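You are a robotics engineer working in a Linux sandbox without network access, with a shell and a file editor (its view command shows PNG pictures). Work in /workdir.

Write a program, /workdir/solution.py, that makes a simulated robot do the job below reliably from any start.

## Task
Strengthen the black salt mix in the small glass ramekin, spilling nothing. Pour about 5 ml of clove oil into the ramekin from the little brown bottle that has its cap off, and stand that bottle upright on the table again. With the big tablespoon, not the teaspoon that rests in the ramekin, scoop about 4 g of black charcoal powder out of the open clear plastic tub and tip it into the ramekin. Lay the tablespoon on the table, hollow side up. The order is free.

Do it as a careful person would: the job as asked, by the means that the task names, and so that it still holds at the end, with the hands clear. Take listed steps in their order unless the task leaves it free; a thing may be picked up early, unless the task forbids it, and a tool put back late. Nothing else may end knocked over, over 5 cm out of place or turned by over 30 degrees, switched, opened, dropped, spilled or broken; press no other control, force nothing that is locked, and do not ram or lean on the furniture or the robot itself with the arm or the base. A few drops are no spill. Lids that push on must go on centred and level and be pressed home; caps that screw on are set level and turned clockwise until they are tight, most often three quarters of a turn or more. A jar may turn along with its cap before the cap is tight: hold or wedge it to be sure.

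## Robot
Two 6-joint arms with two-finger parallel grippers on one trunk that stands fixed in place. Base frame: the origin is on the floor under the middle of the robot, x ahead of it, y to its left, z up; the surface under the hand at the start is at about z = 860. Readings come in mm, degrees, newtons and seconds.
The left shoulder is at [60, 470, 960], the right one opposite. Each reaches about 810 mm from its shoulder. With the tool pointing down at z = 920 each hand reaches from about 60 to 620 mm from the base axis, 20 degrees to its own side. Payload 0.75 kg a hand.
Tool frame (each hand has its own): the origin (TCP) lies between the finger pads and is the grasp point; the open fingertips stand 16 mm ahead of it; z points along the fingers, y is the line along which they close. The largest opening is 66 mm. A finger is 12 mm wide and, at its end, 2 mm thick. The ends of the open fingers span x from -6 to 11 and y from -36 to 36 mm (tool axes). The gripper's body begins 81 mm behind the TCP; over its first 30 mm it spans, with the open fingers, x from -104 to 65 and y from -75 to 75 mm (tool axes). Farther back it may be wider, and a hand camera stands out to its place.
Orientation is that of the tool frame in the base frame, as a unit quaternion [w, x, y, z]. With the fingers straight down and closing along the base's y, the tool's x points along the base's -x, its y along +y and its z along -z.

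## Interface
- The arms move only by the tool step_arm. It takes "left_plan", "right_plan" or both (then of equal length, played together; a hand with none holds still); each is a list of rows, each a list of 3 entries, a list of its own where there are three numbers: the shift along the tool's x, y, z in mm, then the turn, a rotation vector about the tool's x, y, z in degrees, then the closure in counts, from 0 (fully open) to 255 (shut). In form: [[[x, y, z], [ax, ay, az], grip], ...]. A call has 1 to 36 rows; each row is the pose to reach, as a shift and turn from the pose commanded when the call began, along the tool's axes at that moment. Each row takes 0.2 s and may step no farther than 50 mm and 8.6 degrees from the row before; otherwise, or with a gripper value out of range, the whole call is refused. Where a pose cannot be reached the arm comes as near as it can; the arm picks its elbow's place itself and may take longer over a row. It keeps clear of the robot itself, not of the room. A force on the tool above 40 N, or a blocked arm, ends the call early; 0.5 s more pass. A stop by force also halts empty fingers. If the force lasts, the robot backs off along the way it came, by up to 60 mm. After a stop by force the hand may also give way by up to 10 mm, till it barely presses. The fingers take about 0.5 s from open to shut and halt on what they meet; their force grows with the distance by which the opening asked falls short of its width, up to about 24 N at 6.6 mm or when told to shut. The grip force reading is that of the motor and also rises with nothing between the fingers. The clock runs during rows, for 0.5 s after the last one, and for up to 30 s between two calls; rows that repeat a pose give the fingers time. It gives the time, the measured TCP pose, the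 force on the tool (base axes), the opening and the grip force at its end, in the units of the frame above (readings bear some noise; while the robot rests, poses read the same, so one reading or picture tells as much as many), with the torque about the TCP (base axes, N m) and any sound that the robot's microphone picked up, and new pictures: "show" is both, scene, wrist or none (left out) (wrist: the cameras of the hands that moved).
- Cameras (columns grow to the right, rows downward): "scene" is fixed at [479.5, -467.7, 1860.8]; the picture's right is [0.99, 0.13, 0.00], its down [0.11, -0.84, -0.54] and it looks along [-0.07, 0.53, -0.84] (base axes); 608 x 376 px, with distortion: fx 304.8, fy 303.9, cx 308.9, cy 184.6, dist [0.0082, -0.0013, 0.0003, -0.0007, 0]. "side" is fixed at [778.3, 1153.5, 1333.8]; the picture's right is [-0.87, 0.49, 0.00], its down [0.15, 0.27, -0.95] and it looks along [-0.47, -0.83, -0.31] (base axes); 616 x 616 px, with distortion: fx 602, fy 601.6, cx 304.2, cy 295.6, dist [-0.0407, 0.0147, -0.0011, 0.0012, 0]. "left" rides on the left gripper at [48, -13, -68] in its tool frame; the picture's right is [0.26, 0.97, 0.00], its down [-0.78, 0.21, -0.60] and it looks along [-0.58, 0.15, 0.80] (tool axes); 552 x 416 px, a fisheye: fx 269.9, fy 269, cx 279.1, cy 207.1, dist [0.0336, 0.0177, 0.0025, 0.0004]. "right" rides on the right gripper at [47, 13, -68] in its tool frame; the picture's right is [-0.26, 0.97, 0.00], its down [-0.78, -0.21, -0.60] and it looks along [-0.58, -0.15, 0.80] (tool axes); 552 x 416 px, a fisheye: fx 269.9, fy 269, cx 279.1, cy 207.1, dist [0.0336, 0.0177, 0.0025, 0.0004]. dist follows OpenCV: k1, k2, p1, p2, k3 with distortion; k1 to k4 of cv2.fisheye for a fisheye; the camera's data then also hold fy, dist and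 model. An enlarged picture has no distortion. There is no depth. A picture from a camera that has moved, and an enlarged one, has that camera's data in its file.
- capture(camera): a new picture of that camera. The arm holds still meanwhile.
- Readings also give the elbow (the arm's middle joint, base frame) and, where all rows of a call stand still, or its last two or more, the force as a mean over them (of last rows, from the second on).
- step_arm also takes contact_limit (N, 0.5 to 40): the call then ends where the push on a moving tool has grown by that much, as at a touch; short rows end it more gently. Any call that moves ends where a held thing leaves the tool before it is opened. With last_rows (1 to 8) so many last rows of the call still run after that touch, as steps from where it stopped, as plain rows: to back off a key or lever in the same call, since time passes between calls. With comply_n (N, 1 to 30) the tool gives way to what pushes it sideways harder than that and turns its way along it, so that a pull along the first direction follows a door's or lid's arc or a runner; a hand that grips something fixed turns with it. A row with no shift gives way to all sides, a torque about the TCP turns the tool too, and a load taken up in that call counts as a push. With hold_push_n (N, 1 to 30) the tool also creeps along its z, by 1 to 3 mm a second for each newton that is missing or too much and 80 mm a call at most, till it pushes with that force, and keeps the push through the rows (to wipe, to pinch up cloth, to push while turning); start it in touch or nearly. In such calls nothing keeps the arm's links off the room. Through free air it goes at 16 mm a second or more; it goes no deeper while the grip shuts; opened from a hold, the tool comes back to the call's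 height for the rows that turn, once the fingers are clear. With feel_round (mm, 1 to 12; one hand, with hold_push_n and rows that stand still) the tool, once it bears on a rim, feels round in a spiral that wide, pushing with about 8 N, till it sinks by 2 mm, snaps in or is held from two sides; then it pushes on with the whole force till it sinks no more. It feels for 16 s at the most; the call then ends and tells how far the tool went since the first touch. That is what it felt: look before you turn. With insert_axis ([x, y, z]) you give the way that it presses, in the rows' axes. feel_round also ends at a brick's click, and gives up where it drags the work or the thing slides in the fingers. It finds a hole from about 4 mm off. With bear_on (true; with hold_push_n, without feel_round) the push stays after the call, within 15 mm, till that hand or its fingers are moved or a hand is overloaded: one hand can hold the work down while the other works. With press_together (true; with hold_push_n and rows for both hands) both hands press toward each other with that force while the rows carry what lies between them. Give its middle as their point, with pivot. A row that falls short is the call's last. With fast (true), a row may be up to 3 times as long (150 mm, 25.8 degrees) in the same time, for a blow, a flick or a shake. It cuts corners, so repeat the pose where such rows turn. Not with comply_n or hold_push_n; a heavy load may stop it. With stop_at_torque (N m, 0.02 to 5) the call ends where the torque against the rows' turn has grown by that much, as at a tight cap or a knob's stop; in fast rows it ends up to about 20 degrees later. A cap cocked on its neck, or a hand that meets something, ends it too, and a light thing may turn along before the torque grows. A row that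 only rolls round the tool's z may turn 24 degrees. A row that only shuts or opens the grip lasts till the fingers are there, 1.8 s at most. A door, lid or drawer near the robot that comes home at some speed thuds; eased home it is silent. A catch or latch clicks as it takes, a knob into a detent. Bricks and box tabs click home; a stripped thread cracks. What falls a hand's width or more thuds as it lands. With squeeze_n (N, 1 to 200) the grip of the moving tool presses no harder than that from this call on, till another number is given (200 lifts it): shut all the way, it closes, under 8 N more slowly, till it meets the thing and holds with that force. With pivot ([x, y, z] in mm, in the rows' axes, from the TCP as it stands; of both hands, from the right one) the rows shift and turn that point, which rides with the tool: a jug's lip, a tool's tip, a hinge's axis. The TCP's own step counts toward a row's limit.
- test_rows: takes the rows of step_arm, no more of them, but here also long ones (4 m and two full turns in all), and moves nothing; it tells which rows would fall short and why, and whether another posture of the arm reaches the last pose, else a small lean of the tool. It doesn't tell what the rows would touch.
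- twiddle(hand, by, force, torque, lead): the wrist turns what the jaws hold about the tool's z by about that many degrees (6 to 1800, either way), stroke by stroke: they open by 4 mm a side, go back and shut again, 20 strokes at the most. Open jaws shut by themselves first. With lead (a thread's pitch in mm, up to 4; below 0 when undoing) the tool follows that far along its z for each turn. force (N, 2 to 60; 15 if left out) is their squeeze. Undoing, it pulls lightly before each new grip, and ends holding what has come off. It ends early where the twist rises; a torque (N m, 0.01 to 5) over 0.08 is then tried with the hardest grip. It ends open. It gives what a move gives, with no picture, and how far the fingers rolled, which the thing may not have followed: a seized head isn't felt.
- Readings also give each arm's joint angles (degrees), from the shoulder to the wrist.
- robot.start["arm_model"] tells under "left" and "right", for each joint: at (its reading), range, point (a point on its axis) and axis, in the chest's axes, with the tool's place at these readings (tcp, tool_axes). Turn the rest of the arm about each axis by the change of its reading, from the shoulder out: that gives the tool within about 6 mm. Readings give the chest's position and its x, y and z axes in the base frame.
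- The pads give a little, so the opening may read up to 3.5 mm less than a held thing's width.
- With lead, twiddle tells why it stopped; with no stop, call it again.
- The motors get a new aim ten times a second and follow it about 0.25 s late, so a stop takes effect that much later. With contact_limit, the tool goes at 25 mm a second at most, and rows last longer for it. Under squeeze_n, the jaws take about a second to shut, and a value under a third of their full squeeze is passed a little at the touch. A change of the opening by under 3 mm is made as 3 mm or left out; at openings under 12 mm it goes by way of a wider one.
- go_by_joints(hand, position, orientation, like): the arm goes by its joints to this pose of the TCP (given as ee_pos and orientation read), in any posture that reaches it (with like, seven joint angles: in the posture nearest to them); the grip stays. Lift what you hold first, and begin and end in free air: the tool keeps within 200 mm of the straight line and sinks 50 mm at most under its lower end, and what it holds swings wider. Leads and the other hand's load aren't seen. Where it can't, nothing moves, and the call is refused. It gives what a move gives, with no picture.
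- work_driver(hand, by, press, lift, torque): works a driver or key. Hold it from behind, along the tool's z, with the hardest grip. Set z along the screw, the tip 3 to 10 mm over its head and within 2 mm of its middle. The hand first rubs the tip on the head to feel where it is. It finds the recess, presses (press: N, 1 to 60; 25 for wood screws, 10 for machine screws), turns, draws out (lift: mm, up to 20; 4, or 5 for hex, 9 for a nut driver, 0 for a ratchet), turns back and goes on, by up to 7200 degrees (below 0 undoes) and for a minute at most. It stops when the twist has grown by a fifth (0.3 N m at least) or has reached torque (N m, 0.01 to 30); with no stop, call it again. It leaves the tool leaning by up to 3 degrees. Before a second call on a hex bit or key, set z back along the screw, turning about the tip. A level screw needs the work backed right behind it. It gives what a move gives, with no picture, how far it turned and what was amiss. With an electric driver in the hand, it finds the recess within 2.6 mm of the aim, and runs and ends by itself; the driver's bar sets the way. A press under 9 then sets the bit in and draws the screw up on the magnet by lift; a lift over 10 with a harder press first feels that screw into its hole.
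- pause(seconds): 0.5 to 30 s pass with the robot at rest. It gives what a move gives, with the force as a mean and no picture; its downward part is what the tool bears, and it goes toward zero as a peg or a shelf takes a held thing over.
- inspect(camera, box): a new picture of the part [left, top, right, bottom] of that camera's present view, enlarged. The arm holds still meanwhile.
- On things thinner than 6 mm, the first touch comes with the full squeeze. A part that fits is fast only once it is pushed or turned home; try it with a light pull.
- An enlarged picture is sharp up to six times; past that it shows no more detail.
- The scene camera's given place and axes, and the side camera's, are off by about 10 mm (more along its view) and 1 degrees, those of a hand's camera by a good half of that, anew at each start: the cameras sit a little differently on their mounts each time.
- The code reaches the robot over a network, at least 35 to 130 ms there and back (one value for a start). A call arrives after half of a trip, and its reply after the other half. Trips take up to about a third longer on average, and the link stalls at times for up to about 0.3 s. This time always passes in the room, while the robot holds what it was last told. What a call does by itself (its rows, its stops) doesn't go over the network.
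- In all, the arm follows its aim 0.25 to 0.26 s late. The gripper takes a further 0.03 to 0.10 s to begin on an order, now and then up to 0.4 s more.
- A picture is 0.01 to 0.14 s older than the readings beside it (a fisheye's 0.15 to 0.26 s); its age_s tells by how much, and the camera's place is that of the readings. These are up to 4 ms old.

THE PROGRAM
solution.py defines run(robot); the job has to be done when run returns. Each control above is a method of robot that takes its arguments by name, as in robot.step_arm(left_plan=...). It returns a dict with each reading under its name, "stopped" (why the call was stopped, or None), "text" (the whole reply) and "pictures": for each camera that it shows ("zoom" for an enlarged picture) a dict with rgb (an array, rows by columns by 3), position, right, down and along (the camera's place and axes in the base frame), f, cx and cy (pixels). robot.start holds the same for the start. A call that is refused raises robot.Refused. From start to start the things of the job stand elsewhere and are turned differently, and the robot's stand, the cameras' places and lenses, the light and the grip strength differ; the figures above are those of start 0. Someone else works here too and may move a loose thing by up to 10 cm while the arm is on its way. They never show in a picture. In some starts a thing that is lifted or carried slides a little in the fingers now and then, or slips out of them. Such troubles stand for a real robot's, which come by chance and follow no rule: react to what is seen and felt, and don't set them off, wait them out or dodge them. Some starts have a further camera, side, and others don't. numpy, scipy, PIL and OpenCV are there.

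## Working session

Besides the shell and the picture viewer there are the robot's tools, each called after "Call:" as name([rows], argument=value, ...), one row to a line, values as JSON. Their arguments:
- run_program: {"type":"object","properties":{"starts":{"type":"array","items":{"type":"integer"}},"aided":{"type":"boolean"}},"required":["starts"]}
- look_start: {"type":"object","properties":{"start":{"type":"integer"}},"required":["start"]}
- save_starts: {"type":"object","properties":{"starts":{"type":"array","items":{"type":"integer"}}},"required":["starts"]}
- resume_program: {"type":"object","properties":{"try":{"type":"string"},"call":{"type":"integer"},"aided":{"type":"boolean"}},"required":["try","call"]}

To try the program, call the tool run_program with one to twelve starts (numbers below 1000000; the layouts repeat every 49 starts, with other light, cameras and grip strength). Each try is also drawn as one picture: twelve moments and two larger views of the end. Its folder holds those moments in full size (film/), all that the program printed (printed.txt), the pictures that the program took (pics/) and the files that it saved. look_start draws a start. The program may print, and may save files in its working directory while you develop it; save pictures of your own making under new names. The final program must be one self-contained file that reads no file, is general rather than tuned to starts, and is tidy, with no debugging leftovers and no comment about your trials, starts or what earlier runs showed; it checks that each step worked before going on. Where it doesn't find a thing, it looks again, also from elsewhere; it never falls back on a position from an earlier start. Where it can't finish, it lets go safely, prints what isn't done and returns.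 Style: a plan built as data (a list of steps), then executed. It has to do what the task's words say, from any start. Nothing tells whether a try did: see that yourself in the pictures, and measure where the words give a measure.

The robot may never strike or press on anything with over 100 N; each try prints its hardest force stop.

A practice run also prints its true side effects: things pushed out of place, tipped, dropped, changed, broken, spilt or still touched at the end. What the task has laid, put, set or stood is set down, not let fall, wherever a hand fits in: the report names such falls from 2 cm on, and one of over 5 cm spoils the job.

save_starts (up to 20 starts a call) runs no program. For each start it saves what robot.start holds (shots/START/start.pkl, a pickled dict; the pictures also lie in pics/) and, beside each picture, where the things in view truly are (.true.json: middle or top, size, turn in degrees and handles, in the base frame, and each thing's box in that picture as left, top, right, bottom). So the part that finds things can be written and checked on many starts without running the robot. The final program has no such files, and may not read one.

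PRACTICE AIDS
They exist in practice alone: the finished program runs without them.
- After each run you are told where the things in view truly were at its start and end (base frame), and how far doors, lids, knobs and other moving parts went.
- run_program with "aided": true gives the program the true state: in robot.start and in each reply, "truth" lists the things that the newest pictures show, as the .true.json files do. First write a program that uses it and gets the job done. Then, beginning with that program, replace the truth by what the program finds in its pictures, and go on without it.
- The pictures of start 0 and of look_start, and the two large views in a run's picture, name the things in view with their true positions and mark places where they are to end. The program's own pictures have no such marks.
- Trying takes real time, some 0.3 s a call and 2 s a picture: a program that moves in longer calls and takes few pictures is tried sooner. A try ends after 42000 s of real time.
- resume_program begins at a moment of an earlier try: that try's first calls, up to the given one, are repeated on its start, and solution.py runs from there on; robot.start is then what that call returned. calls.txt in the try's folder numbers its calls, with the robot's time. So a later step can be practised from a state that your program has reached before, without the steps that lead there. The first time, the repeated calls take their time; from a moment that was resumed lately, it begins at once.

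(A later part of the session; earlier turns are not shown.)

```bash
cd /workdir && cat src/c_calib.py src/d_shapes.py
```

```text
# ---------------------------------------------------------------- self-calibration on the table's grain

def table_grid(near, far, aside, cell):
    return np.stack(np.meshgrid(np.arange(near, far, cell), np.arange(-aside, aside, cell), [TABLE], indexing="ij"), -1)[:, :, 0]


GRAIN_CELL = 1.5
GRAIN_GRID = table_grid(200, 830, 560, GRAIN_CELL)


def blur(image, sigma):
    return cv2.GaussianBlur(image, (0, 0), sigma)


def sample(image, pixels):
    """The image's values at pixel places of any shape."""
    flat = np.asarray(pixels, np.float32).reshape(-1, 2)
    padded = np.concatenate([flat, np.zeros((-len(flat) % 512, 2), np.float32)]).reshape(-1, 512, 2)
    out = cv2.remap(image, padded, None, cv2.INTER_LINEAR, borderMode=cv2.BORDER_REPLICATE)
    return out.reshape(-1, *image.shape[2:])[:len(flat)].reshape(*np.shape(pixels)[:-1], *image.shape[2:])


def grain(view):
    """The wood's grain in a view, laid flat on the table, and where it shows."""
    pixels = view.pixels(GRAIN_GRID)
    flat = sample(view.rgb.astype(np.float32), pixels)
    away = GRAIN_GRID - view.pose[:3, 3]
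    coarse = (away ** 2).sum(-1) / np.abs(away[..., 2]) / view.focal[0]
    wood = (flat[..., 0] > 0.6 * np.percentile(view.rgb[..., 0], 85)) & (flat[..., 0] - flat[..., 2] > 25)
    wood &= view.inside(pixels, 2) & (coarse < 3.2)
    wood = cv2.erode(wood.astype(np.uint8), np.ones((5, 5))).astype(np.float32)
    shade = (flat[..., 1] + flat[..., 2]) * wood
    fine = (blur(shade, 0.7) / (blur(wood, 0.7) + 1e-3) - blur(shade, 4) / (blur(wood, 4) + 1e-3)) * wood
    return fine / np.sqrt(blur(fine * fine, 8) / (blur(wood, 8) + 1e-3) + 4), wood


def match_grain(first, second, search, half=16):
    """Pairs of table points at which two flattened views show the same grain."""
    covers = [cv2.blur(mask, (2 * half, 2 * half))[half:-half:half, half:-half:half] for _, mask in (first, second)]
    places = half * (1 + np.argwhere((covers[0] > 0.85) & (covers[1] > 0.7)))
    padded, found = np.pad(second[0], search), []
    for i, j in places[::1 + len(places) // 120]:
        score = cv2.matchTemplate(padded[i - half:i + half + 2 * search, j - half:j + half + 2 * search],
                                  first[0][i - half:i + half, j - half:j + half], cv2.TM_CCORR_NORMED)
        _, best, _, (x, y) = cv2.minMaxLoc(score)
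        if best < 0.55 or min(x, y) == 0 or max(x, y) == 2 * search:
            continue
        c = score[y - 1:y + 2, x - 1:x + 2].astype(float)
        cross = (c[2, 2] + c[0, 0] - c[2, 0] - c[0, 2]) / 4
        curve = np.array([[c[2, 1] + c[0, 1] - 2 * best, cross], [cross, c[1, 2] + c[1, 0] - 2 * best]])
        fine = np.clip(np.linalg.pinv(-curve) @ [c[2, 1] - c[0, 1], c[1, 2] - c[1, 0]] / 2, -1, 1)
        found.append([i, j, i + y - search + fine[0], j + x - search + fine[1]])
    if len(found) < 12:
        return None
    found = np.array(found) - 0.5
    _, agree = cv2.findHomography(found[:, :2], found[:, 2:], cv2.RANSAC, 2.0 if search > 8 else 1.0)
    if agree is None or agree.sum() < 12 or agree.mean() < 0.3:
        return None
    found = found[agree[:, 0] > 0]
    return [GRAIN_GRID[0, 0] + GRAIN_CELL * np.pad(part, ((0, 0), (0, 1))) for part in (found[:, :2], found[:, 2:])]


def nudge(values):
    return pose(turn(values[:3]), values[3:6])


def landing(camera, rays):
    """Where rays given in a camera's axes meet the table."""
    rays = rays @ camera[:3, :3].T
    return (camera[:2, 3] + rays[:, :2] * (TABLE - camera[2, 3]) / rays[:, 2:]).ravel()


class Calibration:
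    """Finds the joints' offsets and the cameras' true mounts that make all views agree on the table's grain."""

    ARM_SPREAD = [0.7, 0.4, 0.4, 3, 1.5, 2] + [1, 1, 1, 5, 5, 9] + [0.4, 0.4, 3, 3, 3]
    FIXED_SPREAD = [1.5, 1.5, 1.5, 10, 10, 18]
    VIEW_SPREAD = np.array([0.04, 0.04, 0.04, 0.25, 0.25, 0.25])

    def __init__(self, arms, fixed):
        self.arms, self.fixed = arms, fixed
        self.spread = np.array(self.ARM_SPREAD * len(arms) + self.FIXED_SPREAD)
        self.values = np.zeros(len(self.spread))

    def install(self, values, views=()):
        """Sets the arms and cameras by these values and returns the poses that they give to the views."""
        parts = np.split(values, len(self.ARM_SPREAD) * np.arange(1, len(self.arms) + 1))
        for arm, p in zip(self.arms, parts):
            arm.offsets = np.insert(p[:6], 2, 0.0)
            arm.mount = nudge(p[6:12])
            arm.base = turned_about(pose(None, p[14:17]), [p[12], p[13], 0], arm.kin.shoulder)
        self.fixed.mount = nudge(parts[-1])
        return [view.arm.correction(view.joints) @ view.read @ view.arm.mount for view in views]

    @staticmethod
    def link(views, search):
        grains = [grain(view) for view in views]
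        masks = np.array([mask[::6, ::6].ravel() for _, mask in grains])
        overlap = masks @ masks.T * (1 - np.eye(len(views)))
        links = []
        for pair in sorted({tuple(sorted((i, j))) for i in range(len(views)) for j in np.argsort(-overlap[i])[:9] if i != j}):
            points = match_grain(grains[pair[0]], grains[pair[1]], search)
            if points is not None:
                links.append([(i, apply(inverse(views[i].pose), p)) for i, p in zip(pair, points)])
        return links

    def improve(self, views, links, slack, soft):
        """One robust Gauss-Newton step on the values and on each view's own slack."""
        count, misses = len(views), []
        normal, pull = np.zeros((6 * count, 6 * count)), np.zeros(6 * count)
        probes = [nudge(1e-3 * e) for e in np.eye(6)]
        for ends in links:
            spots = [landing(views[i].pose, rays) for i, rays in ends]
            slopes = np.stack([sign * (landing(views[i].pose @ probe, rays) - spot) * 1e3
                               for (i, rays), spot, sign in zip(ends, spots, (1, -1)) for probe in probes], 1)
            miss = spots[0] - spots[1]
            misses.append(np.hypot(miss[::2], miss[1::2]))
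            weight = 1 / (1 + (np.repeat(misses[-1], 2) / soft) ** 2)
            columns = np.concatenate([6 * i + np.arange(6) for i, _ in ends])
            normal[np.ix_(columns, columns)] += slopes.T @ (slopes * weight[:, None])
            pull[columns] += slopes.T @ (miss * weight)
        backs = np.array([inverse(t) for t in self.install(self.values, views)])
        moves = [backs @ self.install(self.values + 1e-3 * e, views) for e in np.eye(len(self.values))]
        chain = np.column_stack([np.c_[turn_vector(m[:, :3, :3]), m[:, :3, 3]].ravel() * 1e3 for m in moves] + [np.eye(6 * count)])
        stray = np.mean((slack / self.VIEW_SPREAD) ** 2, 1, keepdims=True)
        prior = np.r_[1 / self.spread ** 2, (1 / self.VIEW_SPREAD ** 2 / (1 + stray / 3)).ravel()]
        step = np.linalg.solve(chain.T @ normal @ chain + np.diag(prior), chain.T @ pull + prior * np.r_[self.values, slack.ravel()])
        self.values -= step[:len(self.values)]
        slack -= step[len(self.values):].reshape(-1, 6)
        for view, t, own in zip(views, self.install(self.values, views), slack):
            view.pose = t @ nudge(own)
        return np.median(np.concatenate(misses))

    def fit(self, views):
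        """Returns the median miss in mm and the views that fit the others."""
        slack = np.zeros((len(views), 6))
        for search, soft in ((40, 4.0), (16, 1.5), (5, 0.7)):
            links = self.link(views, search)
            if not links:
                raise Trouble("the cameras do not agree on the table")
            for scale in (8, 3, 1, 1, 1, 1):
                miss = self.improve(views, links, slack, soft * scale)
        tied = {i for ends in links for i, _ in ends}
        self.slack = slack
        return miss, [v for i, v in enumerate(views) if i in tied and np.abs(slack[i] / self.VIEW_SPREAD).max() < 10]


def enlarge(view, point, radius):
    """A new, enlarged picture of what lies within the radius of a point, by a camera that has not moved since."""
    ring = np.linspace(0, 2 * np.pi, 12)
    towards = unit(point - view.pose[:3, 3])
    across = unit(np.cross(towards, view.pose[:3, 1]))
    pixels = view.pixels(point + radius * (np.outer(np.cos(ring), across) + np.outer(np.sin(ring), np.cross(towards, across))))
    low = np.clip(np.floor(pixels.min(0)), 0, [view.width - 30, view.height - 30])
    high = np.clip(np.ceil(pixels.max(0)), low + 30, [view.width, view.height])
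    reply = view.arm.robot.inspect(camera=view.arm.side, box=[int(v) for v in (*low, *high)])
    return view.arm.view(reply["pictures"]["zoom"])


SURVEY = [  # x, y towards the arm's own side, height over the table, heading towards the middle, pitch, roll
    (330, 350, 290, 0, 97, 0),
    (390, 200, 280, 15, 91, 0),
    (380, 60, 250, 30, 78, 0),
    (390, 90, 190, -25, 72, 0),
    (470, 110, 200, 100, 68, 15),
    (520, 290, 210, 115, 76, 0),
    (440, 190, 190, 35, 48, 125),
    (420, 210, 190, 35, 58, -130),
]


def survey_pose(arm, x, y, height, heading, pitch, roll):
    return pose(tool_axes(-arm.outward * heading, pitch, -arm.outward * roll), [x, arm.outward * y, TABLE + height])


# ---------------------------------------------------------------- shapes, each a list of convex pieces

def circle(radius, z, count=32):
    a = np.linspace(0, 2 * np.pi, count, endpoint=False)
    return np.column_stack([radius * np.cos(a), radius * np.sin(a), np.full(count, float(z))])


def lofted(sections):
    return [np.vstack(pair) for pair in zip(sections, sections[1:])]


def spoon_section(along, half_width, top, depth):
    a = np.linspace(0, np.pi, 9)
    return np.column_stack([np.full(9, along), half_width * np.cos(a), top - depth * np.sin(a)])


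# The tablespoon as it lies on the table, x towards its tip: place, half width, height of the top, depth.
SPOON_PROFILE = np.array([
    (-99.5, 4.8, 2.4, 2), (-96, 6.1, 2.2, 2), (-84, 6.1, 2.0, 2), (-70, 5.9, 2.9, 2), (-55, 5.5, 5.0, 2.2),
    (-35, 4.7, 8.5, 2.3), (-15, 3.8, 12.0, 2.4), (5, 3.0, 15.6, 2.5), (17, 2.6, 17.5, 2.5), (25, 2.7, 18.1, 2.5),
    (31, 3.1, 17.5, 2.5), (36, 4.0, 15.6, 2.5), (38, 7.8, 14.8, 4.5), (42, 13.2, 14.2, 8), (48, 17.8, 13.7, 10.8),
    (56, 20.6, 13.4, 12.7), (65, 21.2, 13.3, 13.3), (75, 19.7, 13.5, 12.6), (85, 16.0, 13.9, 10.3),
    (93, 11.3, 14.4, 7.2), (97, 7.8, 14.7, 4.8), (99.5, 4.5, 15.0, 2)])
SPOON = lofted([spoon_section(*row) for row in SPOON_PROFILE])
SPOON_TIP = np.array([99.5, 0.0, 15.0])
SPOON_BOWL = np.array([67.0, 0.0, 13.5])

BOTTLE_RADIUS, BOTTLE_HEIGHT = 13.0, 60.0
BOTTLE = [np.vstack([circle(11.5, 0), circle(13, 2), circle(13, 37), circle(7.7, 43.5)]),
          np.vstack([circle(7.7, 43), circle(7.7, 59.7)])]

RAMEKIN_RADIUS, RAMEKIN_HEIGHT = 43.0, 38.0
RAMEKIN = [np.vstack([circle(37, 0, 48), circle(40.5, 4, 48), circle(43, 33, 48), circle(42.7, 37.5, 48)])]

# The teaspoon's handle, x outwards from the ramekin's middle, in the same terms as the tablespoon.
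TEASPOON_PROFILE = np.array([(14, 2.2, 34, 2), (29, 2.4, 39, 2), (44, 3.0, 43, 2), (58, 3.6, 46.5, 2), (72, 4.2, 50.5, 2),
                             (87, 4.7, 56, 2), (102, 4.6, 63, 2)])
TEASPOON = lofted([spoon_section(*row) for row in TEASPOON_PROFILE[2:]])

TUB_RADIUS, TUB_HEIGHT, TUB_RING_HEIGHT = 46.3, 84.0, 70.0
TUB_RING = lofted([np.array([(43.6, 0, 68.6), (46.3, 0, 68.6), (46.3, 0, 71.4), (43.6, 0, 71.4)]) @ turn([0, 0, a]).T
                   for a in range(0, 361, 10)])


def placed(x, y, heading=0.0):
    return pose(turn([0, 0, heading]), [x, y, TABLE])
```

```bash
cd /workdir && cat src/e_vision.py src/f_plan.py
```

```text
# ---------------------------------------------------------------- finding things

def fill(mask, pixels):
    cv2.fillConvexPoly(mask, cv2.convexHull(np.round(np.clip(pixels, -4000, 4000) * 8).astype(np.int32)), 1, shift=3)


def outline(view, shape, place, spacing):
    """Points of a shape that lie on its silhouette in a view, with the outward normals in the picture."""
    mask = np.zeros((view.height, view.width), np.uint8)
    points, normals = [], []
    corners = np.split(view.pixels(apply(place, np.vstack(shape))), np.cumsum([len(piece) for piece in shape])[:-1])
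    for piece, pixels in zip(shape, corners):
        fill(mask, pixels)
        a = cv2.convexHull(pixels.astype(np.float32), returnPoints=False)[:, 0]
        b = np.roll(a, -1)
        lengths = np.linalg.norm(piece[b] - piece[a], axis=1) + 1e-9
        ends = np.cumsum(lengths)
        stations = np.arange(spacing / 2, ends[-1], spacing)
        k = np.searchsorted(ends, stations)
        points.append(piece[b[k]] + (piece[a[k]] - piece[b[k]]) * ((ends[k] - stations) / lengths[k])[:, None])
        normals.append(unit((pixels[b[k]] - pixels[a[k]])[:, ::-1] * [1, -1] + 1e-9))
    points, normals = np.vstack(points), np.vstack(normals)
    pixels, keep = view.sees(apply(place, points))
    keep &= sample(mask, pixels + 1.6 * normals) == 0
    return points[keep], normals[keep]


def edge_profiles(view, shape, place, frame, reach, steps):
    """How much the picture looks like a thing's edge along each normal of its outline, and how a move shifts that."""
    points, normals = outline(view, shape, place, 3.0)
    if len(points) < 8:
        return None
    points = apply(place, points)
    pixels = view.pixels(points)
    scale = view.focal[0] / np.linalg.norm(points.mean(0) - view.pose[:3, 3])
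    pitch = 2 * reach * scale / (steps - 1)
    span = max(pitch, 0.8)
    image = blur(view.rgb.astype(np.float32), 0.6 * span)
    line = pixels[:, None] + normals[:, None] * ((np.arange(steps) - steps // 2) * pitch)[:, None]
    out, aside = normals[:, None] * span, normals[:, None, ::-1] * [1, -1] * max(scale, 1.0)
    change = sum(sample(image, line + out + k * aside) - sample(image, line - out + k * aside) for k in (-1, 0, 1)) / 3
    if shape is TUB_RING:
        strength = np.maximum(-change[..., 2], 0)
    else:
        strength = np.maximum(change[..., 0] - change[..., 2], 0) + 0.25 * np.linalg.norm(change, axis=-1)
    response = strength / (20 + 0.7 * ndimage.maximum_filter1d(strength, int(4 * span / pitch) | 1, axis=1)
                           + 0.3 * strength.max(1, keepdims=True))
    local = apply(inverse(frame), points)
    slopes = np.stack([((view.pixels(apply(frame @ nudge(0.01 * e), local)) - pixels) * normals).sum(1)
                       for e in np.eye(6)], 1) * 100 / pitch
    return response, slopes, np.full(len(points), min(scale, 3.0))


def fit_shape(views, shape, guess, spread, about=None, reaches=(9.0, 3.0, 1.5)):
    """The pose near a guess at which a shape's outline lies on the pictures' edges, and the share of it that does.

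    spread gives the likely turn and shift from the guess, in the axes of the frame `about`.
    """
    about = guess if about is None else about
    spread = np.asarray(spread, float)
    random = np.random.default_rng(0)
    best, width, steps, support = np.zeros(6), spread.copy(), 41, 0.0
    for reach in reaches:
        frame = about @ nudge(best)
        parts = [edge_profiles(view, shape, frame @ inverse(about) @ guess, frame, reach, steps) for view in views]
        parts = [part for part in parts if part is not None]
        if not parts:
            return guess, 0.0
        response, slopes, weight = (np.concatenate(group) for group in zip(*parts))
        response = np.pad(response.astype(np.float32), ((0, 0), (1, 1)))
        rows = np.arange(len(response), dtype=np.float32)
        mean, scatter = np.zeros(6), np.diag(width)
        for count, smooth in ((1500, 1.5), (500, 1.0), (400, 0.7), (300, 0.3), (300, 0.3), (300, 0.3)):
            trials = np.vstack([mean, mean + random.standard_normal((count, len(scatter))) @ scatter])
            columns = (trials @ slopes.T + steps // 2 + 1).astype(np.float32)
            values = cv2.remap(ndimage.gaussian_filter1d(response, smooth, axis=1), columns,
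                               np.tile(rows, (len(trials), 1)), cv2.INTER_LINEAR) @ weight / weight.sum()
            order = np.argsort(0.002 * (((best + trials) / (spread + 1e-9)) ** 2).sum(1) - values)[:25]
            mean, support = trials[order[0]], values[order[0]]
            scatter = (trials[order] - mean) / 5
        best = best + mean
        width = np.minimum(spread, 0.25 * reach / np.sqrt(np.mean((slopes * 2 * reach / steps) ** 2, 0) + 1e-9) / 2)
    return about @ nudge(best) @ inverse(about) @ guess, float(support)


PLAN_CELL = 3.0
PLAN_GRID = table_grid(130, 900, 720, PLAN_CELL)
ROOM_GRID = table_grid(130, 1250, 1100, 10.0)


def traits(view):
    """For each pixel, how far it is unlike wood, dark, a thin white line, and glaring."""
    rgb = view.rgb.astype(np.float32)
    bright = np.percentile(rgb[..., 0], 85)
    warmth = rgb[..., 0] - rgb[..., 2]
    usual = np.median(warmth[rgb[..., 0] > 0.75 * bright])
    size = int(np.clip(view.focal[0] * 9 / (view.pose[2, 3] - TABLE), 5, 31)) | 1
    line = cv2.morphologyEx(rgb[..., 2], cv2.MORPH_TOPHAT, np.ones((size, size)))
    return np.clip(np.dstack([(0.8 - warmth / max(usual, 60)) / 0.35, (0.6 - rgb[..., 0] / bright) / 0.2,
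                              (line - 15) / 35, (rgb[..., 0] / bright - 0.72) / 0.12]), 0, 1).astype(np.float32)


class Plan:
    """What several views agree on in level slices over the table."""

    def __init__(self, views):
        self.views = [(view, traits(view)) for view in views]
        self.slices = {}

    def at(self, height):
        if height not in self.slices:
            total, count = 0.0, 0.15
            for view, image in self.views:
                pixels, seen = view.sees(PLAN_GRID + height * UP)
                total, count = total + sample(image, pixels) * seen[..., None], count + seen[..., None]
            self.slices[height] = ((total / count) ** 2).astype(np.float32)
        return self.slices[height]

    def ring(self, trait, height, inner, outer):
        half = int(outer / PLAN_CELL) + 1
        radius = np.hypot(*np.mgrid[-half:half + 1, -half:half + 1]) * PLAN_CELL
        kernel = ((radius >= inner) & (radius <= outer)).astype(np.float32)
        return cv2.filter2D(self.at(height)[..., trait], -1, kernel / kernel.sum())

    def probe(self, height, offsets):
        image = np.ascontiguousarray(self.at(height)[..., 0])
        return sum(cv2.warpAffine(image, np.array([[1, 0, -y / PLAN_CELL], [0, 1, -x / PLAN_CELL]]), image.shape[::-1])
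                   for x, y in offsets) / len(offsets)

    def tub(self):
        return self.ring(2, 70, 43.2, 46.7) * (0.3 + self.ring(1, 14, 0, 28)), None

    def ramekin(self):
        clear = (1 - self.ring(0, 14, 52, 62)) * (1 - self.ring(1, 80, 0, 25))
        return self.ring(1, 14, 12, 33) * clear - 2 * self.ring(2, 70, 43.2, 46.7), None

    def bottle(self):
        body = np.minimum(self.ring(0, 14, 0, 9), self.ring(1, 42, 0, 6)) * self.ring(1, 54, 0, 4)
        return body * (1 - self.ring(0, 54, 15, 21)) * (1 - self.ring(1, 14, 21, 27)), None

    def spoon(self):
        scores, headings = [], np.arange(0, 360, 4)
        for heading in headings:
            def part(height, points):
                return self.probe(height, np.array(points) @ turn([0, 0, heading])[:2, :2].T)

            handle = np.minimum(part(3, [(-88, 0), (-72, 0), (-56, 0)]), 0.2 + part(14, [(-15, 0), (0, 0), (15, 0)]))
            beside = np.maximum(*[part(3, [(-80, y), (-50, y), (-20, y), (10, y)]) for y in (-16, 16)])
            bowl = part(14, [(50, 0), (66, 12), (66, -12), (86, 0)])
            scores.append(np.maximum(handle - beside, 0) * bowl * (1 - part(14, [(66, 34), (66, -34), (113, 0)])))
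        return np.max(scores, 0), headings[np.argmax(scores, 0)]

    def candidates(self, name, count):
        score, headings = getattr(self, name)()
        peaks = np.argwhere((score == ndimage.maximum_filter(score, 15)) & (score > max(0.02, 0.3 * score.max())))
        peaks = sorted(map(tuple, peaks), key=lambda k: -score[k])[:count]
        return [(placed(*PLAN_GRID[k][:2], 0.0 if headings is None else headings[k]), score[k]) for k in peaks]

    def teaspoon_headings(self, ramekin):
        """The likeliest headings of a handle that sticks out of the ramekin."""
        headings = np.arange(0, 360, 2)
        points = ramekin[:3, 3] + (TEASPOON_PROFILE[3:, :3] * [0.96, 0, 1]) @ spin(2, -headings)
        total, count = 0.0, 0.3
        for view, image in self.views:
            pixels, seen = view.sees(points)
            total, count = total + sample(image[..., 0], pixels) * seen, count + seen
        score = ndimage.white_tophat((total / count).mean(1), 11, mode="wrap")
        peaks = np.flatnonzero(score == ndimage.maximum_filter1d(score, 9, mode="wrap"))
        return headings[peaks[np.argsort(-score[peaks])[:3]]]

    def table(self):
        """The corners of the table's top."""
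        wood, count = 0.0, 1.0
        for view, image in self.views:
            pixels, seen = view.sees(ROOM_GRID)
            unlike, dark, _, _ = np.moveaxis(sample(image, pixels), -1, 0)
            wood, count = wood + (1 - unlike) * (1 - dark) * seen, count + seen
        parts, count = ndimage.label(ndimage.binary_opening(wood / count > 0.35, iterations=2))
        if not count:
            raise Trouble("the table is not to be seen")
        top = ROOM_GRID[parts == 1 + np.argmax(np.bincount(parts.ravel())[1:])]
        return cv2.boxPoints(cv2.minAreaRect(top[:, :2].astype(np.float32)))

    def clutter(self, corners):
        """Posts (x, y, radius, height) wherever the views agree that something hides the table."""
        tops = np.zeros(ROOM_GRID.shape[:2])
        for height, top in ((10, 50), (50, 90), (90, 300)):
            total, count = 0.0, 0.5
            for view, image in self.views:
                pixels, seen = view.sees(ROOM_GRID + height * UP)
                unlike, _, _, glare = np.moveaxis(sample(image, pixels), -1, 0)
                eye = view.pose[:3, 3]
                seen &= inset(eye + (ROOM_GRID - eye) * (eye[2] - TABLE) / max(eye[2] - TABLE - height, 1), corners) > 15
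                total, count = total + unlike * (1 - glare) * seen, count + seen
            borne = ndimage.binary_dilation(tops > 0, iterations=3) | (height < 20)
            tops[(total / count > 0.7) & borne & (inset(ROOM_GRID, corners) > 10)] = top
        keep = (tops > ndimage.minimum_filter(tops, 3)) | (np.indices(tops.shape) % 2 == 0).all(0)
        keep &= (tops > 0) & (ROOM_GRID[..., 0] < 900)
        return np.c_[ROOM_GRID[keep][:, :2], np.full(keep.sum(), 14.0), tops[keep]]


def inset(points, corners):
    """How far points lie inside a convex outline."""
    inward = unit(np.roll(corners, -1, 0) - corners)[:, ::-1] * [-1, 1]
    inward *= np.sign(inward[0] @ (corners[2] - corners[0]))
    return ((points[..., None, :2] - corners) * inward).sum(-1).min(-1)


SHAPES = {"teaspoon": TEASPOON, "tub": TUB_RING, "ramekin": RAMEKIN, "bottle": BOTTLE, "spoon": SPOON}


def fit_on_table(views, name, guess, doubt=4.0):
    return fit_shape(views, SHAPES[name], guess, [0, 0, 0.6 * doubt * (name == "spoon"), doubt, doubt, 0])


# ---------------------------------------------------------------- keeping clear of things

# Each thing as upright posts (x, y, radius, height) where it stands, and as balls (x, y, z, radius) when carried.
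POSTS = {
    "tub": [(0, 0, TUB_RADIUS, TUB_HEIGHT)],
    "ramekin": [(0, 0, RAMEKIN_RADIUS, RAMEKIN_HEIGHT)],
    "teaspoon": [(x, 0, 7, top + 1) for x, _, top, _ in TEASPOON_PROFILE],
    "bottle": [(0, 0, BOTTLE_RADIUS, BOTTLE_HEIGHT)],
    "spoon": [(x, 0, 12, 15 + 0.12 * x) for x in range(-90, 40, 20)] + [(56, 0, 23, 15), (78, 0, 23, 15)],
}
BALLS = {
    "bottle": np.array([(0, 0, 9, 15), (0, 0, 21, 14), (0, 0, 33, 14), (0, 0, 47, 9), (0, 0, 55, 9)], float),
    "spoon": np.array([(x, 0, 14 + 0.15 * x, 7) for x in range(-30, 40, 13)]
                      + [(x, y, 9, 12) for x in (52, 68, 82) for y in (-10, 10)] + [(92, 0, 11, 9)], float),
}
LEAST_CLEARANCE, AMPLE_CLEARANCE = 5.0, 25.0


def carried(name, in_hand):
    return np.c_[apply(in_hand, BALLS[name][:, :3]), BALLS[name][:, 3]]


def post_distance(points, posts):
    """How far each point is from the nearest of some upright posts."""
    flat = points.reshape(-1, 3)
    if len(posts) == 0:
        return np.full(points.shape[:-1], 1e3)
    aside, above = cdist(flat[:, :2], posts[:, :2]) - posts[:, 2], flat[:, 2:] - TABLE - posts[:, 3]
    apart = np.hypot(np.maximum(aside, 0), np.maximum(above, 0)) + np.minimum(np.maximum(aside, above), 0)
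    return apart.min(1).reshape(points.shape[:-1])


def ball_distance(points, centres, radii):
    radii = np.broadcast_to(radii, centres.shape[:-1]).ravel()
    return (cdist(points.reshape(-1, 3), centres.reshape(-1, 3)) - radii).min(1).reshape(points.shape[:-1])


class Workspace:
    """Where the things stand, and ways for an arm that keep clear of them and of the other arm."""

    def __init__(self, arms):
        self.arms = arms
        self.places = {}
        self.clutter = np.zeros((0, 4))

    def other(self, arm):
        return self.arms[arm is self.arms[0]]

    def posts(self, without=()):
        parts = [self.clutter]
        for name, place in self.places.items():
            if name not in without:
                posts = np.array(POSTS[name], float)
                parts.append(np.c_[apply(place, posts[:, :3] * [1, 1, 0])[:, :2], posts[:, 2:]])
        return np.vstack(parts)

    def clearance(self, arm, rows, load=(), touch=(), width=None, other_rows=None):
        """The least gap at each row; the load, or else the fingers, may touch what is named."""
        other = self.other(arm)
        centres, radii = arm.balls(np.array(rows), arm.reading("width") if width is None else width, load)
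        theirs = other.balls(other.joints if other_rows is None else other_rows, other.reading("width"))
        front = len(load) or 2 * len(FINGER)
        above = centres[..., 2] - TABLE
        above[:, :front] += 1e3 * ("table" in touch)
        things = np.c_[post_distance(centres[:, :front], self.posts(touch)), post_distance(centres[:, front:], self.posts())]
        gaps = np.minimum(np.minimum(above, things), ball_distance(centres, *theirs) - 15) - radii
        hand, limbs = slice(0, -16), slice(-13, None)
        own = np.linalg.norm(centres[:, hand, None] - centres[:, None, limbs], axis=-1) - radii[hand, None] - radii[limbs]
        return np.minimum(gaps.min(1), own.min((1, 2)) + 15)

    def choose(self, arm, options, **bulk):
        """Yields (what, joint readings) for each (cost, what, tool poses) that the arm can run through, the best first."""
        queue, poses = [], np.array([option[2] for option in options])
        for bent in (1, -1):
            rows = arm.solve(poses, bent)
            room = np.minimum(arm.room(rows), np.abs(rows[..., 5]) - 11).min(1)
            smooth = np.abs(np.diff(rows, axis=1)).max((1, 2), initial=0) < 80
            for k in np.flatnonzero(smooth & (room > 0)):
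                cost = options[k][0] + (1 - min(room[k] / 15, 1)) ** 2 + np.abs(rows[k, 0] - arm.joints).sum() / 1500
                queue.append((cost, len(queue), False, options[k][1], rows[k]))
        heapq.heapify(queue)
        while queue:
            cost, order, checked, what, rows = heapq.heappop(queue)
            if checked:
                yield what, rows
                continue
            least = self.clearance(arm, rows, **bulk).min()
            if least > LEAST_CLEARANCE:
                heapq.heappush(queue, (cost + 2 * (1 - min(least / AMPLE_CLEARANCE, 1)) ** 2, order, True, what, rows))

    def is_free(self, arm, rows, **bulk):
        """Whether a way keeps ample clearance, except near its ends."""
        gaps = self.clearance(arm, rows, **bulk)
        tools = arm.forward(np.array(rows))[:, :3, 3]
        needed = [gaps[k] + 0.15 * np.linalg.norm(tools - tools[k], axis=1) for k in (0, -1)]
        return (gaps > np.minimum(np.minimum(*needed), AMPLE_CLEARANCE) - 3).all()

    def route(self, arm, goal, since=None, **bulk):
        """Rows of a free way through joint space, or None."""
        since = arm.joints if since is None else since
        random = np.random.default_rng(0)
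        for trial in range(250):
            detour = random.uniform([-20, -70, 0, -40, -20, -35, -20], [20, 0, 0, 25, 20, 35, 20], (2, 7))
            shares = random.uniform([0, 0.5], [0.5, 1])[:, None]
            stops = [since, *(since + shares * (goal - since) + min(trial / 50, 1) * detour), goal]
            if trial and arm.room(np.array(stops[1:3])).min() < 0:
                continue
            rows = [q for a, b in zip(stops, stops[1:]) for q in arm.swing(b, a)]
            if self.is_free(arm, [since] + rows, **bulk):
                return rows
        return None

    def carry(self, arm, goal, since=None, step=20.0, **bulk):
        """Rows of a free way on which the tool turns no more than it has to, or None."""
        since = arm.joints if since is None else since
        ends = [arm.forward(since), arm.forward(goal)]
        for lift in (0, 30, 70, 120, 180):
            top = max(end[2, 3] for end in ends) + lift
            try:
                rows = arm.line([shifted(end, (top - end[2, 3]) * UP) for end in ends] + ends[1:], step, step / 4, since)
            except Trouble:
                continue
            if np.abs(rows[-1] - goal).max() < 25 and self.is_free(arm, [since] + rows, **bulk):
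                return rows + arm.swing(goal, rows[-1])
        return None

    def viewpoints(self, arm, target, angles, other_rows=None):
        """Yields joint readings from which a hand's camera sees a point along one of the (cost, heading, dip) angles."""
        other = self.other(arm)
        theirs = other.balls(other.joints if other_rows is None else other_rows[-1], other.reading("width"))
        posts = self.posts()
        posts = posts[np.linalg.norm(posts[:, :2] - target[:2], axis=1) > posts[:, 2] + 5]
        options = []
        for cost, heading, dip in angles:
            sight = tool_axes(heading, dip)[:, 2]
            for distance in (170, 220, 290, 380):
                line = target - np.outer(np.arange(35, distance, 8), sight)
                if min(ball_distance(line, *theirs).min(), post_distance(line, posts).min()) < 14:
                    continue
                for rise, aside, roll in CAMERA_TURNS:
                    axes = turn(sight * roll) @ tool_axes(heading + aside, dip + 36 - rise)
                    tool = pose(axes, target - distance * sight - axes @ arm.camera[:3, 3])
                    options.append((cost + distance / 400 + abs(roll) / 900 + abs(aside) / 200, heading, [tool]))
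        if options:
            for _, rows in self.choose(arm, options, other_rows=other_rows):
                yield rows[0]


# Degrees by which the point looked at lies above and beside the picture's middle, and the roll about the line of sight.
CAMERA_TURNS = [(rise, aside, roll) for rise, aside in ((14, 0), (22, 0), (24, 22), (24, -22))
                for roll in (0, 45, -45, 90, -90, 135, -135, 180)]
```

```bash
cd /workdir && cat dev.py fake.py solution.py
```

```text
"""development helpers (not part of the solution)"""
import pickle, json, glob, os, sys
from lib import *
np.set_printoptions(precision=2, suppress=True, linewidth=200)
def read_pose(r, side):
    w,x,y,z=r[side+'_orientation']
    return pose(Rotation.from_quat([x,y,z,w]).as_matrix(), r[side+'_ee_pos'])
def truth_of(r):
    return {t['name']:t for t in r.get('truth',[]) if 'centre' in t}
class Rec:
    """records every call"""
    def __init__(s, robot):
        s.robot=robot; s.start=robot.start; s.Refused=robot.Refused; s.n=0; s.f=open('log.pkl','wb'); pickle.dump(('start',{},robot.start),s.f)
    def __getattr__(s,name):
        def f(**k):
            r=getattr(s.robot,name)(**k); s.n+=1; pickle.dump((name,k,r),s.f); s.f.flush(); return r
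        return f
def load_log(d):
    if isinstance(d,int): d=glob.glob('/workdir/runs/%03d_*'%d)[0]
    out=[]
    with open(d+'/log.pkl','rb') as f:
        while True:
            try: out.append(pickle.load(f))
            except EOFError: return out
class DArm:
    def __init__(s, robot, side, start=None):
        s.robot=robot; s.side=side; s.kin=Kinematics(start or robot.start,side); s.last=robot.start
        s.cmd=read_pose(robot.start,side); s.grip=0
    @property
    def pose(s): return read_pose(s.last,s.side)
    def go(s, *targets, step=30, deg=8, hold=0, grip=None, **k):
        if grip is not None: s.grip=grip
        rows=[]; a=s.cmd; inv=inverse(s.cmd)
        for t in targets:
            d,an=gap(a,t); n=max(1,int(np.ceil(max(d/step,an/deg))))
            rows+=[blend(a,t,(i+1)/n) for i in range(n)]; a=t
        rows+=[a]*hold
        while rows:
            part,rows=rows[:20],rows[20:]
            inv=inverse(s.cmd)
            plan=[[(inv@t)[:3,3].tolist(),turn_vector((inv@t)[:3,:3]).tolist(),s.grip] for t in part]
            kk=dict(k)
            if rows: kk.pop('show',None)
            s.last=s.robot.step_arm(**{s.side+'_plan':plan},**kk); s.cmd=part[-1]
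            if s.last['stopped']:
                print('STOP',s.last['stopped']); s.cmd=s.pose; break
        return s.last
    def joints(s,t,like=None):
        x,y,z,w=Rotation.from_matrix(t[:3,:3]).as_quat()
        q,room=s.kin.solve(t)
        s.last=s.robot.go_by_joints(hand=s.side,position=t[:3,3].tolist(),orientation=[w,x,y,z],like=(q if like is None else like).tolist()); s.cmd=t
        return s.last
    def report(s,tag=''):
        p=s.pose
        print(tag,'t',s.last['time'],'err',p[:3,3]-s.cmd[:3,3],turn_vector(p[:3,:3]@s.cmd[:3,:3].T),'q',s.last[s.side+'_joint angles'],'dq',np.array(s.last[s.side+'_joint angles'])-s.kin.solve(s.cmd)[0],'F',s.last[s.side+'_wrist_force'],'w',s.last[s.side+'_width'])
def setup(robot):
    link=Link(robot); arms=[Arm(link,s) for s in('right','left')]; sc=FixedCamera(robot,'scene'); cal=Calibration(arms,sc)
    park=lambda a:a.play(a.swing(a.solve(survey_pose(a,270,470,280,0,90,0))))
    for a in arms: park(a)
    key='/workdir/cal/%d_%d.pkl'%tuple(robot.start['pictures']['scene']['position'][:2]*10)
    if os.path.exists(key):
        cal.values=pickle.load(open(key,'rb')); cal.install(cal.values,[]); return arms+[sc]
    import time
    v0=sc.look(); views=[enlarge(v0,np.array([470,y,TABLE]),190) for y in(-170,170)]
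    for a in arms:
        for s in SURVEY:
            t=survey_pose(a,*s); q=a.solve(t); a.play(a.swing(q)); a.rest(); views.append(a.look())
        park(a)
    t=time.time(); m,u=cal.fit(views); print('cal',m,len(u),time.time()-t,cal.values)
    print(np.abs(cal.slack/cal.VIEW_SPREAD).max(1))
    for i,v in enumerate([sc.view(robot.capture(camera='scene')['pictures']['scene'])]+views): v.side=v.arm.side; save(v,'sv%02d'%i)
    os.makedirs('/workdir/cal',exist_ok=True); pickle.dump(cal.values,open('cal.pkl','wb')); open('calkey','w').write(key)
    try: pickle.dump(cal.values,open(key,'wb'))
    except Exception as e: print(e)
    return arms+[sc]
def goto(a,t):
    q=a.solve(t); room=a.room(q); assert room>-1,(room,q); a.play(a.swing(q))
def save(v,name):
    cv2.imwrite(name+'.png',v.rgb[...,::-1]); d={k:x for k,x in v.__dict__.items() if k!='arm'}; pickle.dump(d,open(name+'.view','wb')); return v
def loadv(f):
    v=View.__new__(View); v.__dict__.update(pickle.load(open(f,'rb'))); v.__dict__.setdefault('free',np.full((v.height//4+1,v.width//4+1),np.inf)); return v
def cam_in_tool(a):
    s=a.robot.start; return inverse(read_pose(s,a.side))@View(s['pictures'][a.side]).pose@a.mount
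def plane(v,o,a,b,ra,rb,px=6,gamma=1.0,grid=10):
    A,B=np.meshgrid(np.arange(ra[0],ra[1],1/px),np.arange(rb[1],rb[0],-1/px))
    P=np.asarray(o,float)+A[...,None]*a+B[...,None]*b; uv=v.pixels(P)
    im=(255*(sample(v.rgb,uv)/255.)**gamma).astype(np.uint8)[...,::-1].copy(); im[~v.inside(uv)]=0
    o2=im.copy()
    for x in range(int(np.ceil(ra[0]/grid))*grid,int(ra[1]),grid):
        u=int((x-ra[0])*px); cv2.line(o2,(u,0),(u,9999),(255,255,0),1); cv2.putText(im,str(x),(u+1,im.shape[0]-3),0,0.35,(255,0,0),1)
    for y in range(int(np.ceil(rb[0]/grid))*grid,int(rb[1]),grid):
        w=int((rb[1]-y)*px); cv2.line(o2,(0,w),(9999,w),(255,255,0),1); cv2.putText(im,str(y),(1,w-2),0,0.35,(255,0,0),1)
    return cv2.addWeighted(im,0.7,o2,0.3,0)
def facing(v,p):
    d=np.asarray(p)-v.pose[:3,3]; return unit(np.cross(d,UP))
NAMES={'tub':'charcoal tub','ramekin':'glass ramekin','bottle':'clove oil bottle','spoon':'tablespoon'}
def draw(v,*things):
    im=v.rgb[...,::-1].copy(); c=np.kron(np.isfinite(v.free),np.ones((4,4)))[:v.height,:v.width]>0; im[c]=im[c]*0.8+[50,0,0]
    for shape,place in things:
        p,n=outline(v,shape,place,3)
        for q in v.pixels(apply(place,p)): cv2.circle(im,tuple(np.round(q*8).astype(int).tolist()),8,(0,255,0),-1,shift=3)
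    return im
def locate_all(robot,sc):
    r=robot.capture(camera='scene'); v0=sc.view(r['pictures']['scene']); tr=truth_of(r); P={}
    for n,k in NAMES.items():
        if k not in tr: continue
        c=np.array(tr[k]['centre']); z=enlarge(v0,c,115 if n=='spoon' else 70); P[n],s=fit_on_table([z],n,placed(*c[:2],tr[k]['yaw']*(n=='spoon')),5); print(n,P[n][:2,3]-c[:2],round(s,2))
    return P
def aim_cam(a,p,h,elev,dist,rolls=(0,-20,20,-45,45,-90,90),offs=(18,10,26,0,33)):
    """tool pose so that camera sees p (upper part of picture) along heading h, looking down by elev"""
    C=cam_in_tool(a); d=level(h)*np.cos(np.radians(elev))-UP*np.sin(np.radians(elev))
    for roll in rolls:
        for off in offs:
            R=turn(d*roll)@tool_axes(h,elev+36-off); t=pose(R,p-dist*d-R@C[:3,3])
            if a.room(a.solve(t))>1 and apply(t,[[x,y,z] for x in(-104,65) for y in(-75,75) for z in(-81,-200)])[:,2].min()>875: return t
    raise Exception('no view')
def parkp(a): return survey_pose(a,270,470,280,0,90,0)

def spoon_at(T,h,r,z,th,roll=0,point=SPOON_TIP):
    R=turn([0,0,h])@turn([0,th,0])@turn([roll,0,0]); return pose(R,T[:3,3]+r*level(h)+z*UP-R@point)
UNDER=np.array([[u,0,np.interp(u,SPOON_PROFILE[:,0],SPOON_PROFILE[:,2]-SPOON_PROFILE[:,3])] for u in np.arange(-99,99.6,1.0)])
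def flattest(r,z,m=3):
    for th in np.arange(-4,90,0.25):
        p=apply(spoon_at(np.eye(4),0,r,z,th),UNDER)
        if np.hypot(np.maximum(p[:,0]+41.5,0),np.maximum(p[:,2]-84,0))[p[:,0]>-50].min()>m: return th
def grasp_spoon(R,S,u=-40,g=50,tipz=1.5,sq=None):
    Rm=tool_axes(0,g); corner=np.array([7 if g<90 else -3,0,16]); G=pose(Rm,np.array([u,0,tipz])-Rm@corner); t=S@G
    R.open_to(34); goto(R,shifted(t,[0,0,130])); R.move(shifted(t,[0,0,20])); R.move(shifted(t,[0,0,5]),step=4); R.move(t,step=2);print('grasp err',R.pose[:3,3]-t[:3,3],R.reading('wrist_force')); R.rest()
    R.open_to(0,**({'squeeze_n':sq} if sq else {})); R.open_to(0); print('closed',R.pose[:3,3]-t[:3,3],R.reading('width'),R.reading('gripper_force'))
    return inverse(R.pose)@S
def see_held(R,L,sc,H,name,robot,u=-40,v0=[]):
    if not v0: v0.append(sc.view(robot.start['pictures']['scene']))
    S=R.pose@H; lv=L.view(robot.start['pictures'][L.side]); lv.pose=L.pose@cam_in_tool(L)
    V=[enlarge(lv,apply(S,[30,0,10]),85),enlarge(v0[0],apply(S,[10,0,10]),100)]
    A=S@pose(None,[u,0,7]); F,s=fit_shape(V,SPOON,S,[2,5,2,2,1.5,2],A,reaches=(14,5,2,1.5)); E=inverse(A)@F@pose(None,[u,0,7])
    print(name,'held',turn_vector(E[:3,:3]),E[:3,3],round(s,2),'tip',apply(F,SPOON_TIP)-apply(S,SPOON_TIP),R.reading('width'))
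    for i,v in enumerate(V): v.S=F; v.T=R.pose; save(v,name+str(i)); cv2.imwrite(name+'%dd.png'%i,draw(v,(SPOON,F)))
    return inverse(R.pose)@F
def pivot_spoon(R,S,u=-48,g=42,tipz=1.0,ang=34,sq=1.5):
    grasp_spoon(R,S,u=u,g=g,tipz=tipz,sq=sq)
    t0=R.pose; c=apply(S,[u-2,0,5]); b=apply(S,[66,0,0]); ax=S[:3,1]
    Ms=[turned_about(np.eye(4),ax*a,b) for a in np.linspace(0,ang,6)[1:]]
    R.move(*[shifted(t0,apply(M,c)-c) for M in Ms],step=4)
    R.open_to(0,squeeze_n=200)
    return inverse(R.pose)@turned_about(Ms[-1]@S,-ax*2,apply(Ms[-1],c))
def tilt(robot,R):
    t=truth_of(robot.capture(camera='scene')); s=t.get('tablespoon'); p=np.degrees(np.arcsin(-R.pose[2,2]))
    print('   n',robot.n,'tool pitch %.1f'%p,'spoon',s and s['tilt'],'tub',t.get('charcoal tub',{}).get('centre'),t.get('charcoal tub',{}).get('tilt'),R.reading('wrist_force'))
LIP=np.array([7.7,0,60.])
def grasp_bottle(L,B,h,g=38,z=22,sq=None):
    t=pose(tool_axes(h,g),B[:3,3]+z*UP); back=lambda d:t@pose(None,[0,0,-d])
    L.open_to(60); L.move(shifted(back(60),[0,0,60]),step=40); L.move(back(50)); L.move(t,step=8); L.settle(t); L.rest()
    L.open_to(0,**({'squeeze_n':sq} if sq else {})); L.open_to(0); print('closed',L.pose[:3,3]-t[:3,3],L.reading('width'),L.reading('gripper_force'))
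    return inverse(L.pose)@B
def btilt(robot):
    t=truth_of(robot.capture(camera='scene')).get('clove oil bottle'); return t and (t['centre'],t['tilt'])
"""offline planning checks: layouts from shots/, no robot"""
from dev import *
class FR:
    def __init__(s,st): s.start=st
def layout(i):
    t={}
    for f in glob.glob(f'/workdir/shots/{i}/pics/*.true.json'):
        for th in json.load(open(f))['things']:
            if 'centre' in th: t[th['name']]=th
            elif 'top' in th: t.setdefault(th['name'],th)
    P={n:placed(*t[k]['centre'][:2],t[k]['yaw']*(n=='spoon')) for n,k in NAMES.items()}; P['teaspoon']=placed(*P['ramekin'][:2,3],74)
    tab=t.get('oak table',{}).get('top') or [712,-236]; x,y=tab[:2]
    return P,np.array([(x+84,y-139,100,200),(x+84,y+100,36,145),(x+93,y+820,36,280)],float),x-420
def fake(i):
    s=pickle.load(open(f'/workdir/shots/{i}/start.pkl','rb')); robot=FR(s); link=Link(robot); link.reply=dict(s); arms=[Arm(link,k) for k in('right','left')]
    W=Workspace(arms); W.places,W.clutter,_=layout(i)
    for a in arms: put(a,a.solve(parkp(a)))
    return arms[0],arms[1],W
def put(a,q,w=None):
    a.link.reply[a.side+'_joint angles']=list(q)
    if w is not None: a.link.reply[a.side+'_width']=w
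import sys; sys.path.insert(0,'/workdir')
from dev import *
import time
def run(robot):
    robot=Rec(robot); sys.stdout=open('out.txt','w',1)
    R,L,sc=setup(robot); P=locate_all(robot,sc); W=Workspace([R,L]); W.places=dict(P); W.places['teaspoon']=placed(*P['ramekin'][:2,3],74)
    B=P['bottle']; opts=[]
    for h in range(-120,60,3):
        for g in (40,):
            t=pose(tool_axes(h,g),B[:3,3]+20*UP); opts.append((0,(h,t),[t@pose(None,[0,0,-d]) for d in(70,35,0)]))
    L.open_to(60); (h,t),rows=next(W.choose(L,opts,touch=('bottle','table'))); print(h,rows[-1])
    L.play(W.route(L,rows[0])); L.move(t,step=8); L.settle(t); L.rest(); L.open_to(0); L.open_to(0); print(L.pose[:3,3]-t[:3,3])
    H=inverse(L.pose)@placed(*B[:2,3],h); del W.places['bottle']; load=carried('bottle',H)
    L.move(shifted(L.pose,[0,0,20]),step=5)
    spot=np.array([470,350,TABLE])
    def at(h,sp,t):
        Rm=turn([0,0,h])@turn([0,t,0]); return pose(Rm,spot+np.interp(t,[0,70,100,130],[85,48,48,108])*UP-Rm@LIP)@pose(turn([0,0,sp]))@inverse(H)
    opts=[(0,(h,sp),[at(h,sp,t) for t in range(0,131,10)]) for h in range(-100,100,10) for sp in (-50,50)]
    for (h,sp),rows in W.choose(L,opts,load=load):
        way=W.carry(L,rows[0],load=load)
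        if way: break
    print(h,sp,rows[9]); L.play(way); L.rest(); t0=time.time()
    q=next(W.viewpoints(R,spot+10*UP,[(abs(np.cos(np.radians(a-h))),a,d) for a in range(0,160,15) for d in(25,35)],other_rows=rows[[0,3,6,13,11,9]])); print(q,time.time()-t0)
    R.play(W.route(R,q)); R.rest()
    def see(n):
        Bp=L.pose@H; V=[enlarge(R.outlook(),spot+15*UP,50),enlarge(L.outlook(),apply(Bp,[0,0,58]),17)]
        for i,v in enumerate(V): v.S=Bp; save(v,n+'_%d'%i)
        print(n,robot.n,'tilt %.1f'%np.degrees(np.arccos(Bp[2,2])),L.link.reply['time'])
    L.move(at(h,sp,30),at(h,sp,60),degrees=4)
    for t in (72,76,78,80,82,84,86,88,90,92,95,98,103,110,130):
        L.move(at(h,sp,t),degrees=1); L.rest(); robot.pause(seconds=1.5); see('t%03d'%t)
        if t==90: print(btilt(robot))
    robot.pause(seconds=3)
    L.move(at(h,sp,60),at(h,sp,0)); see('tend')
```

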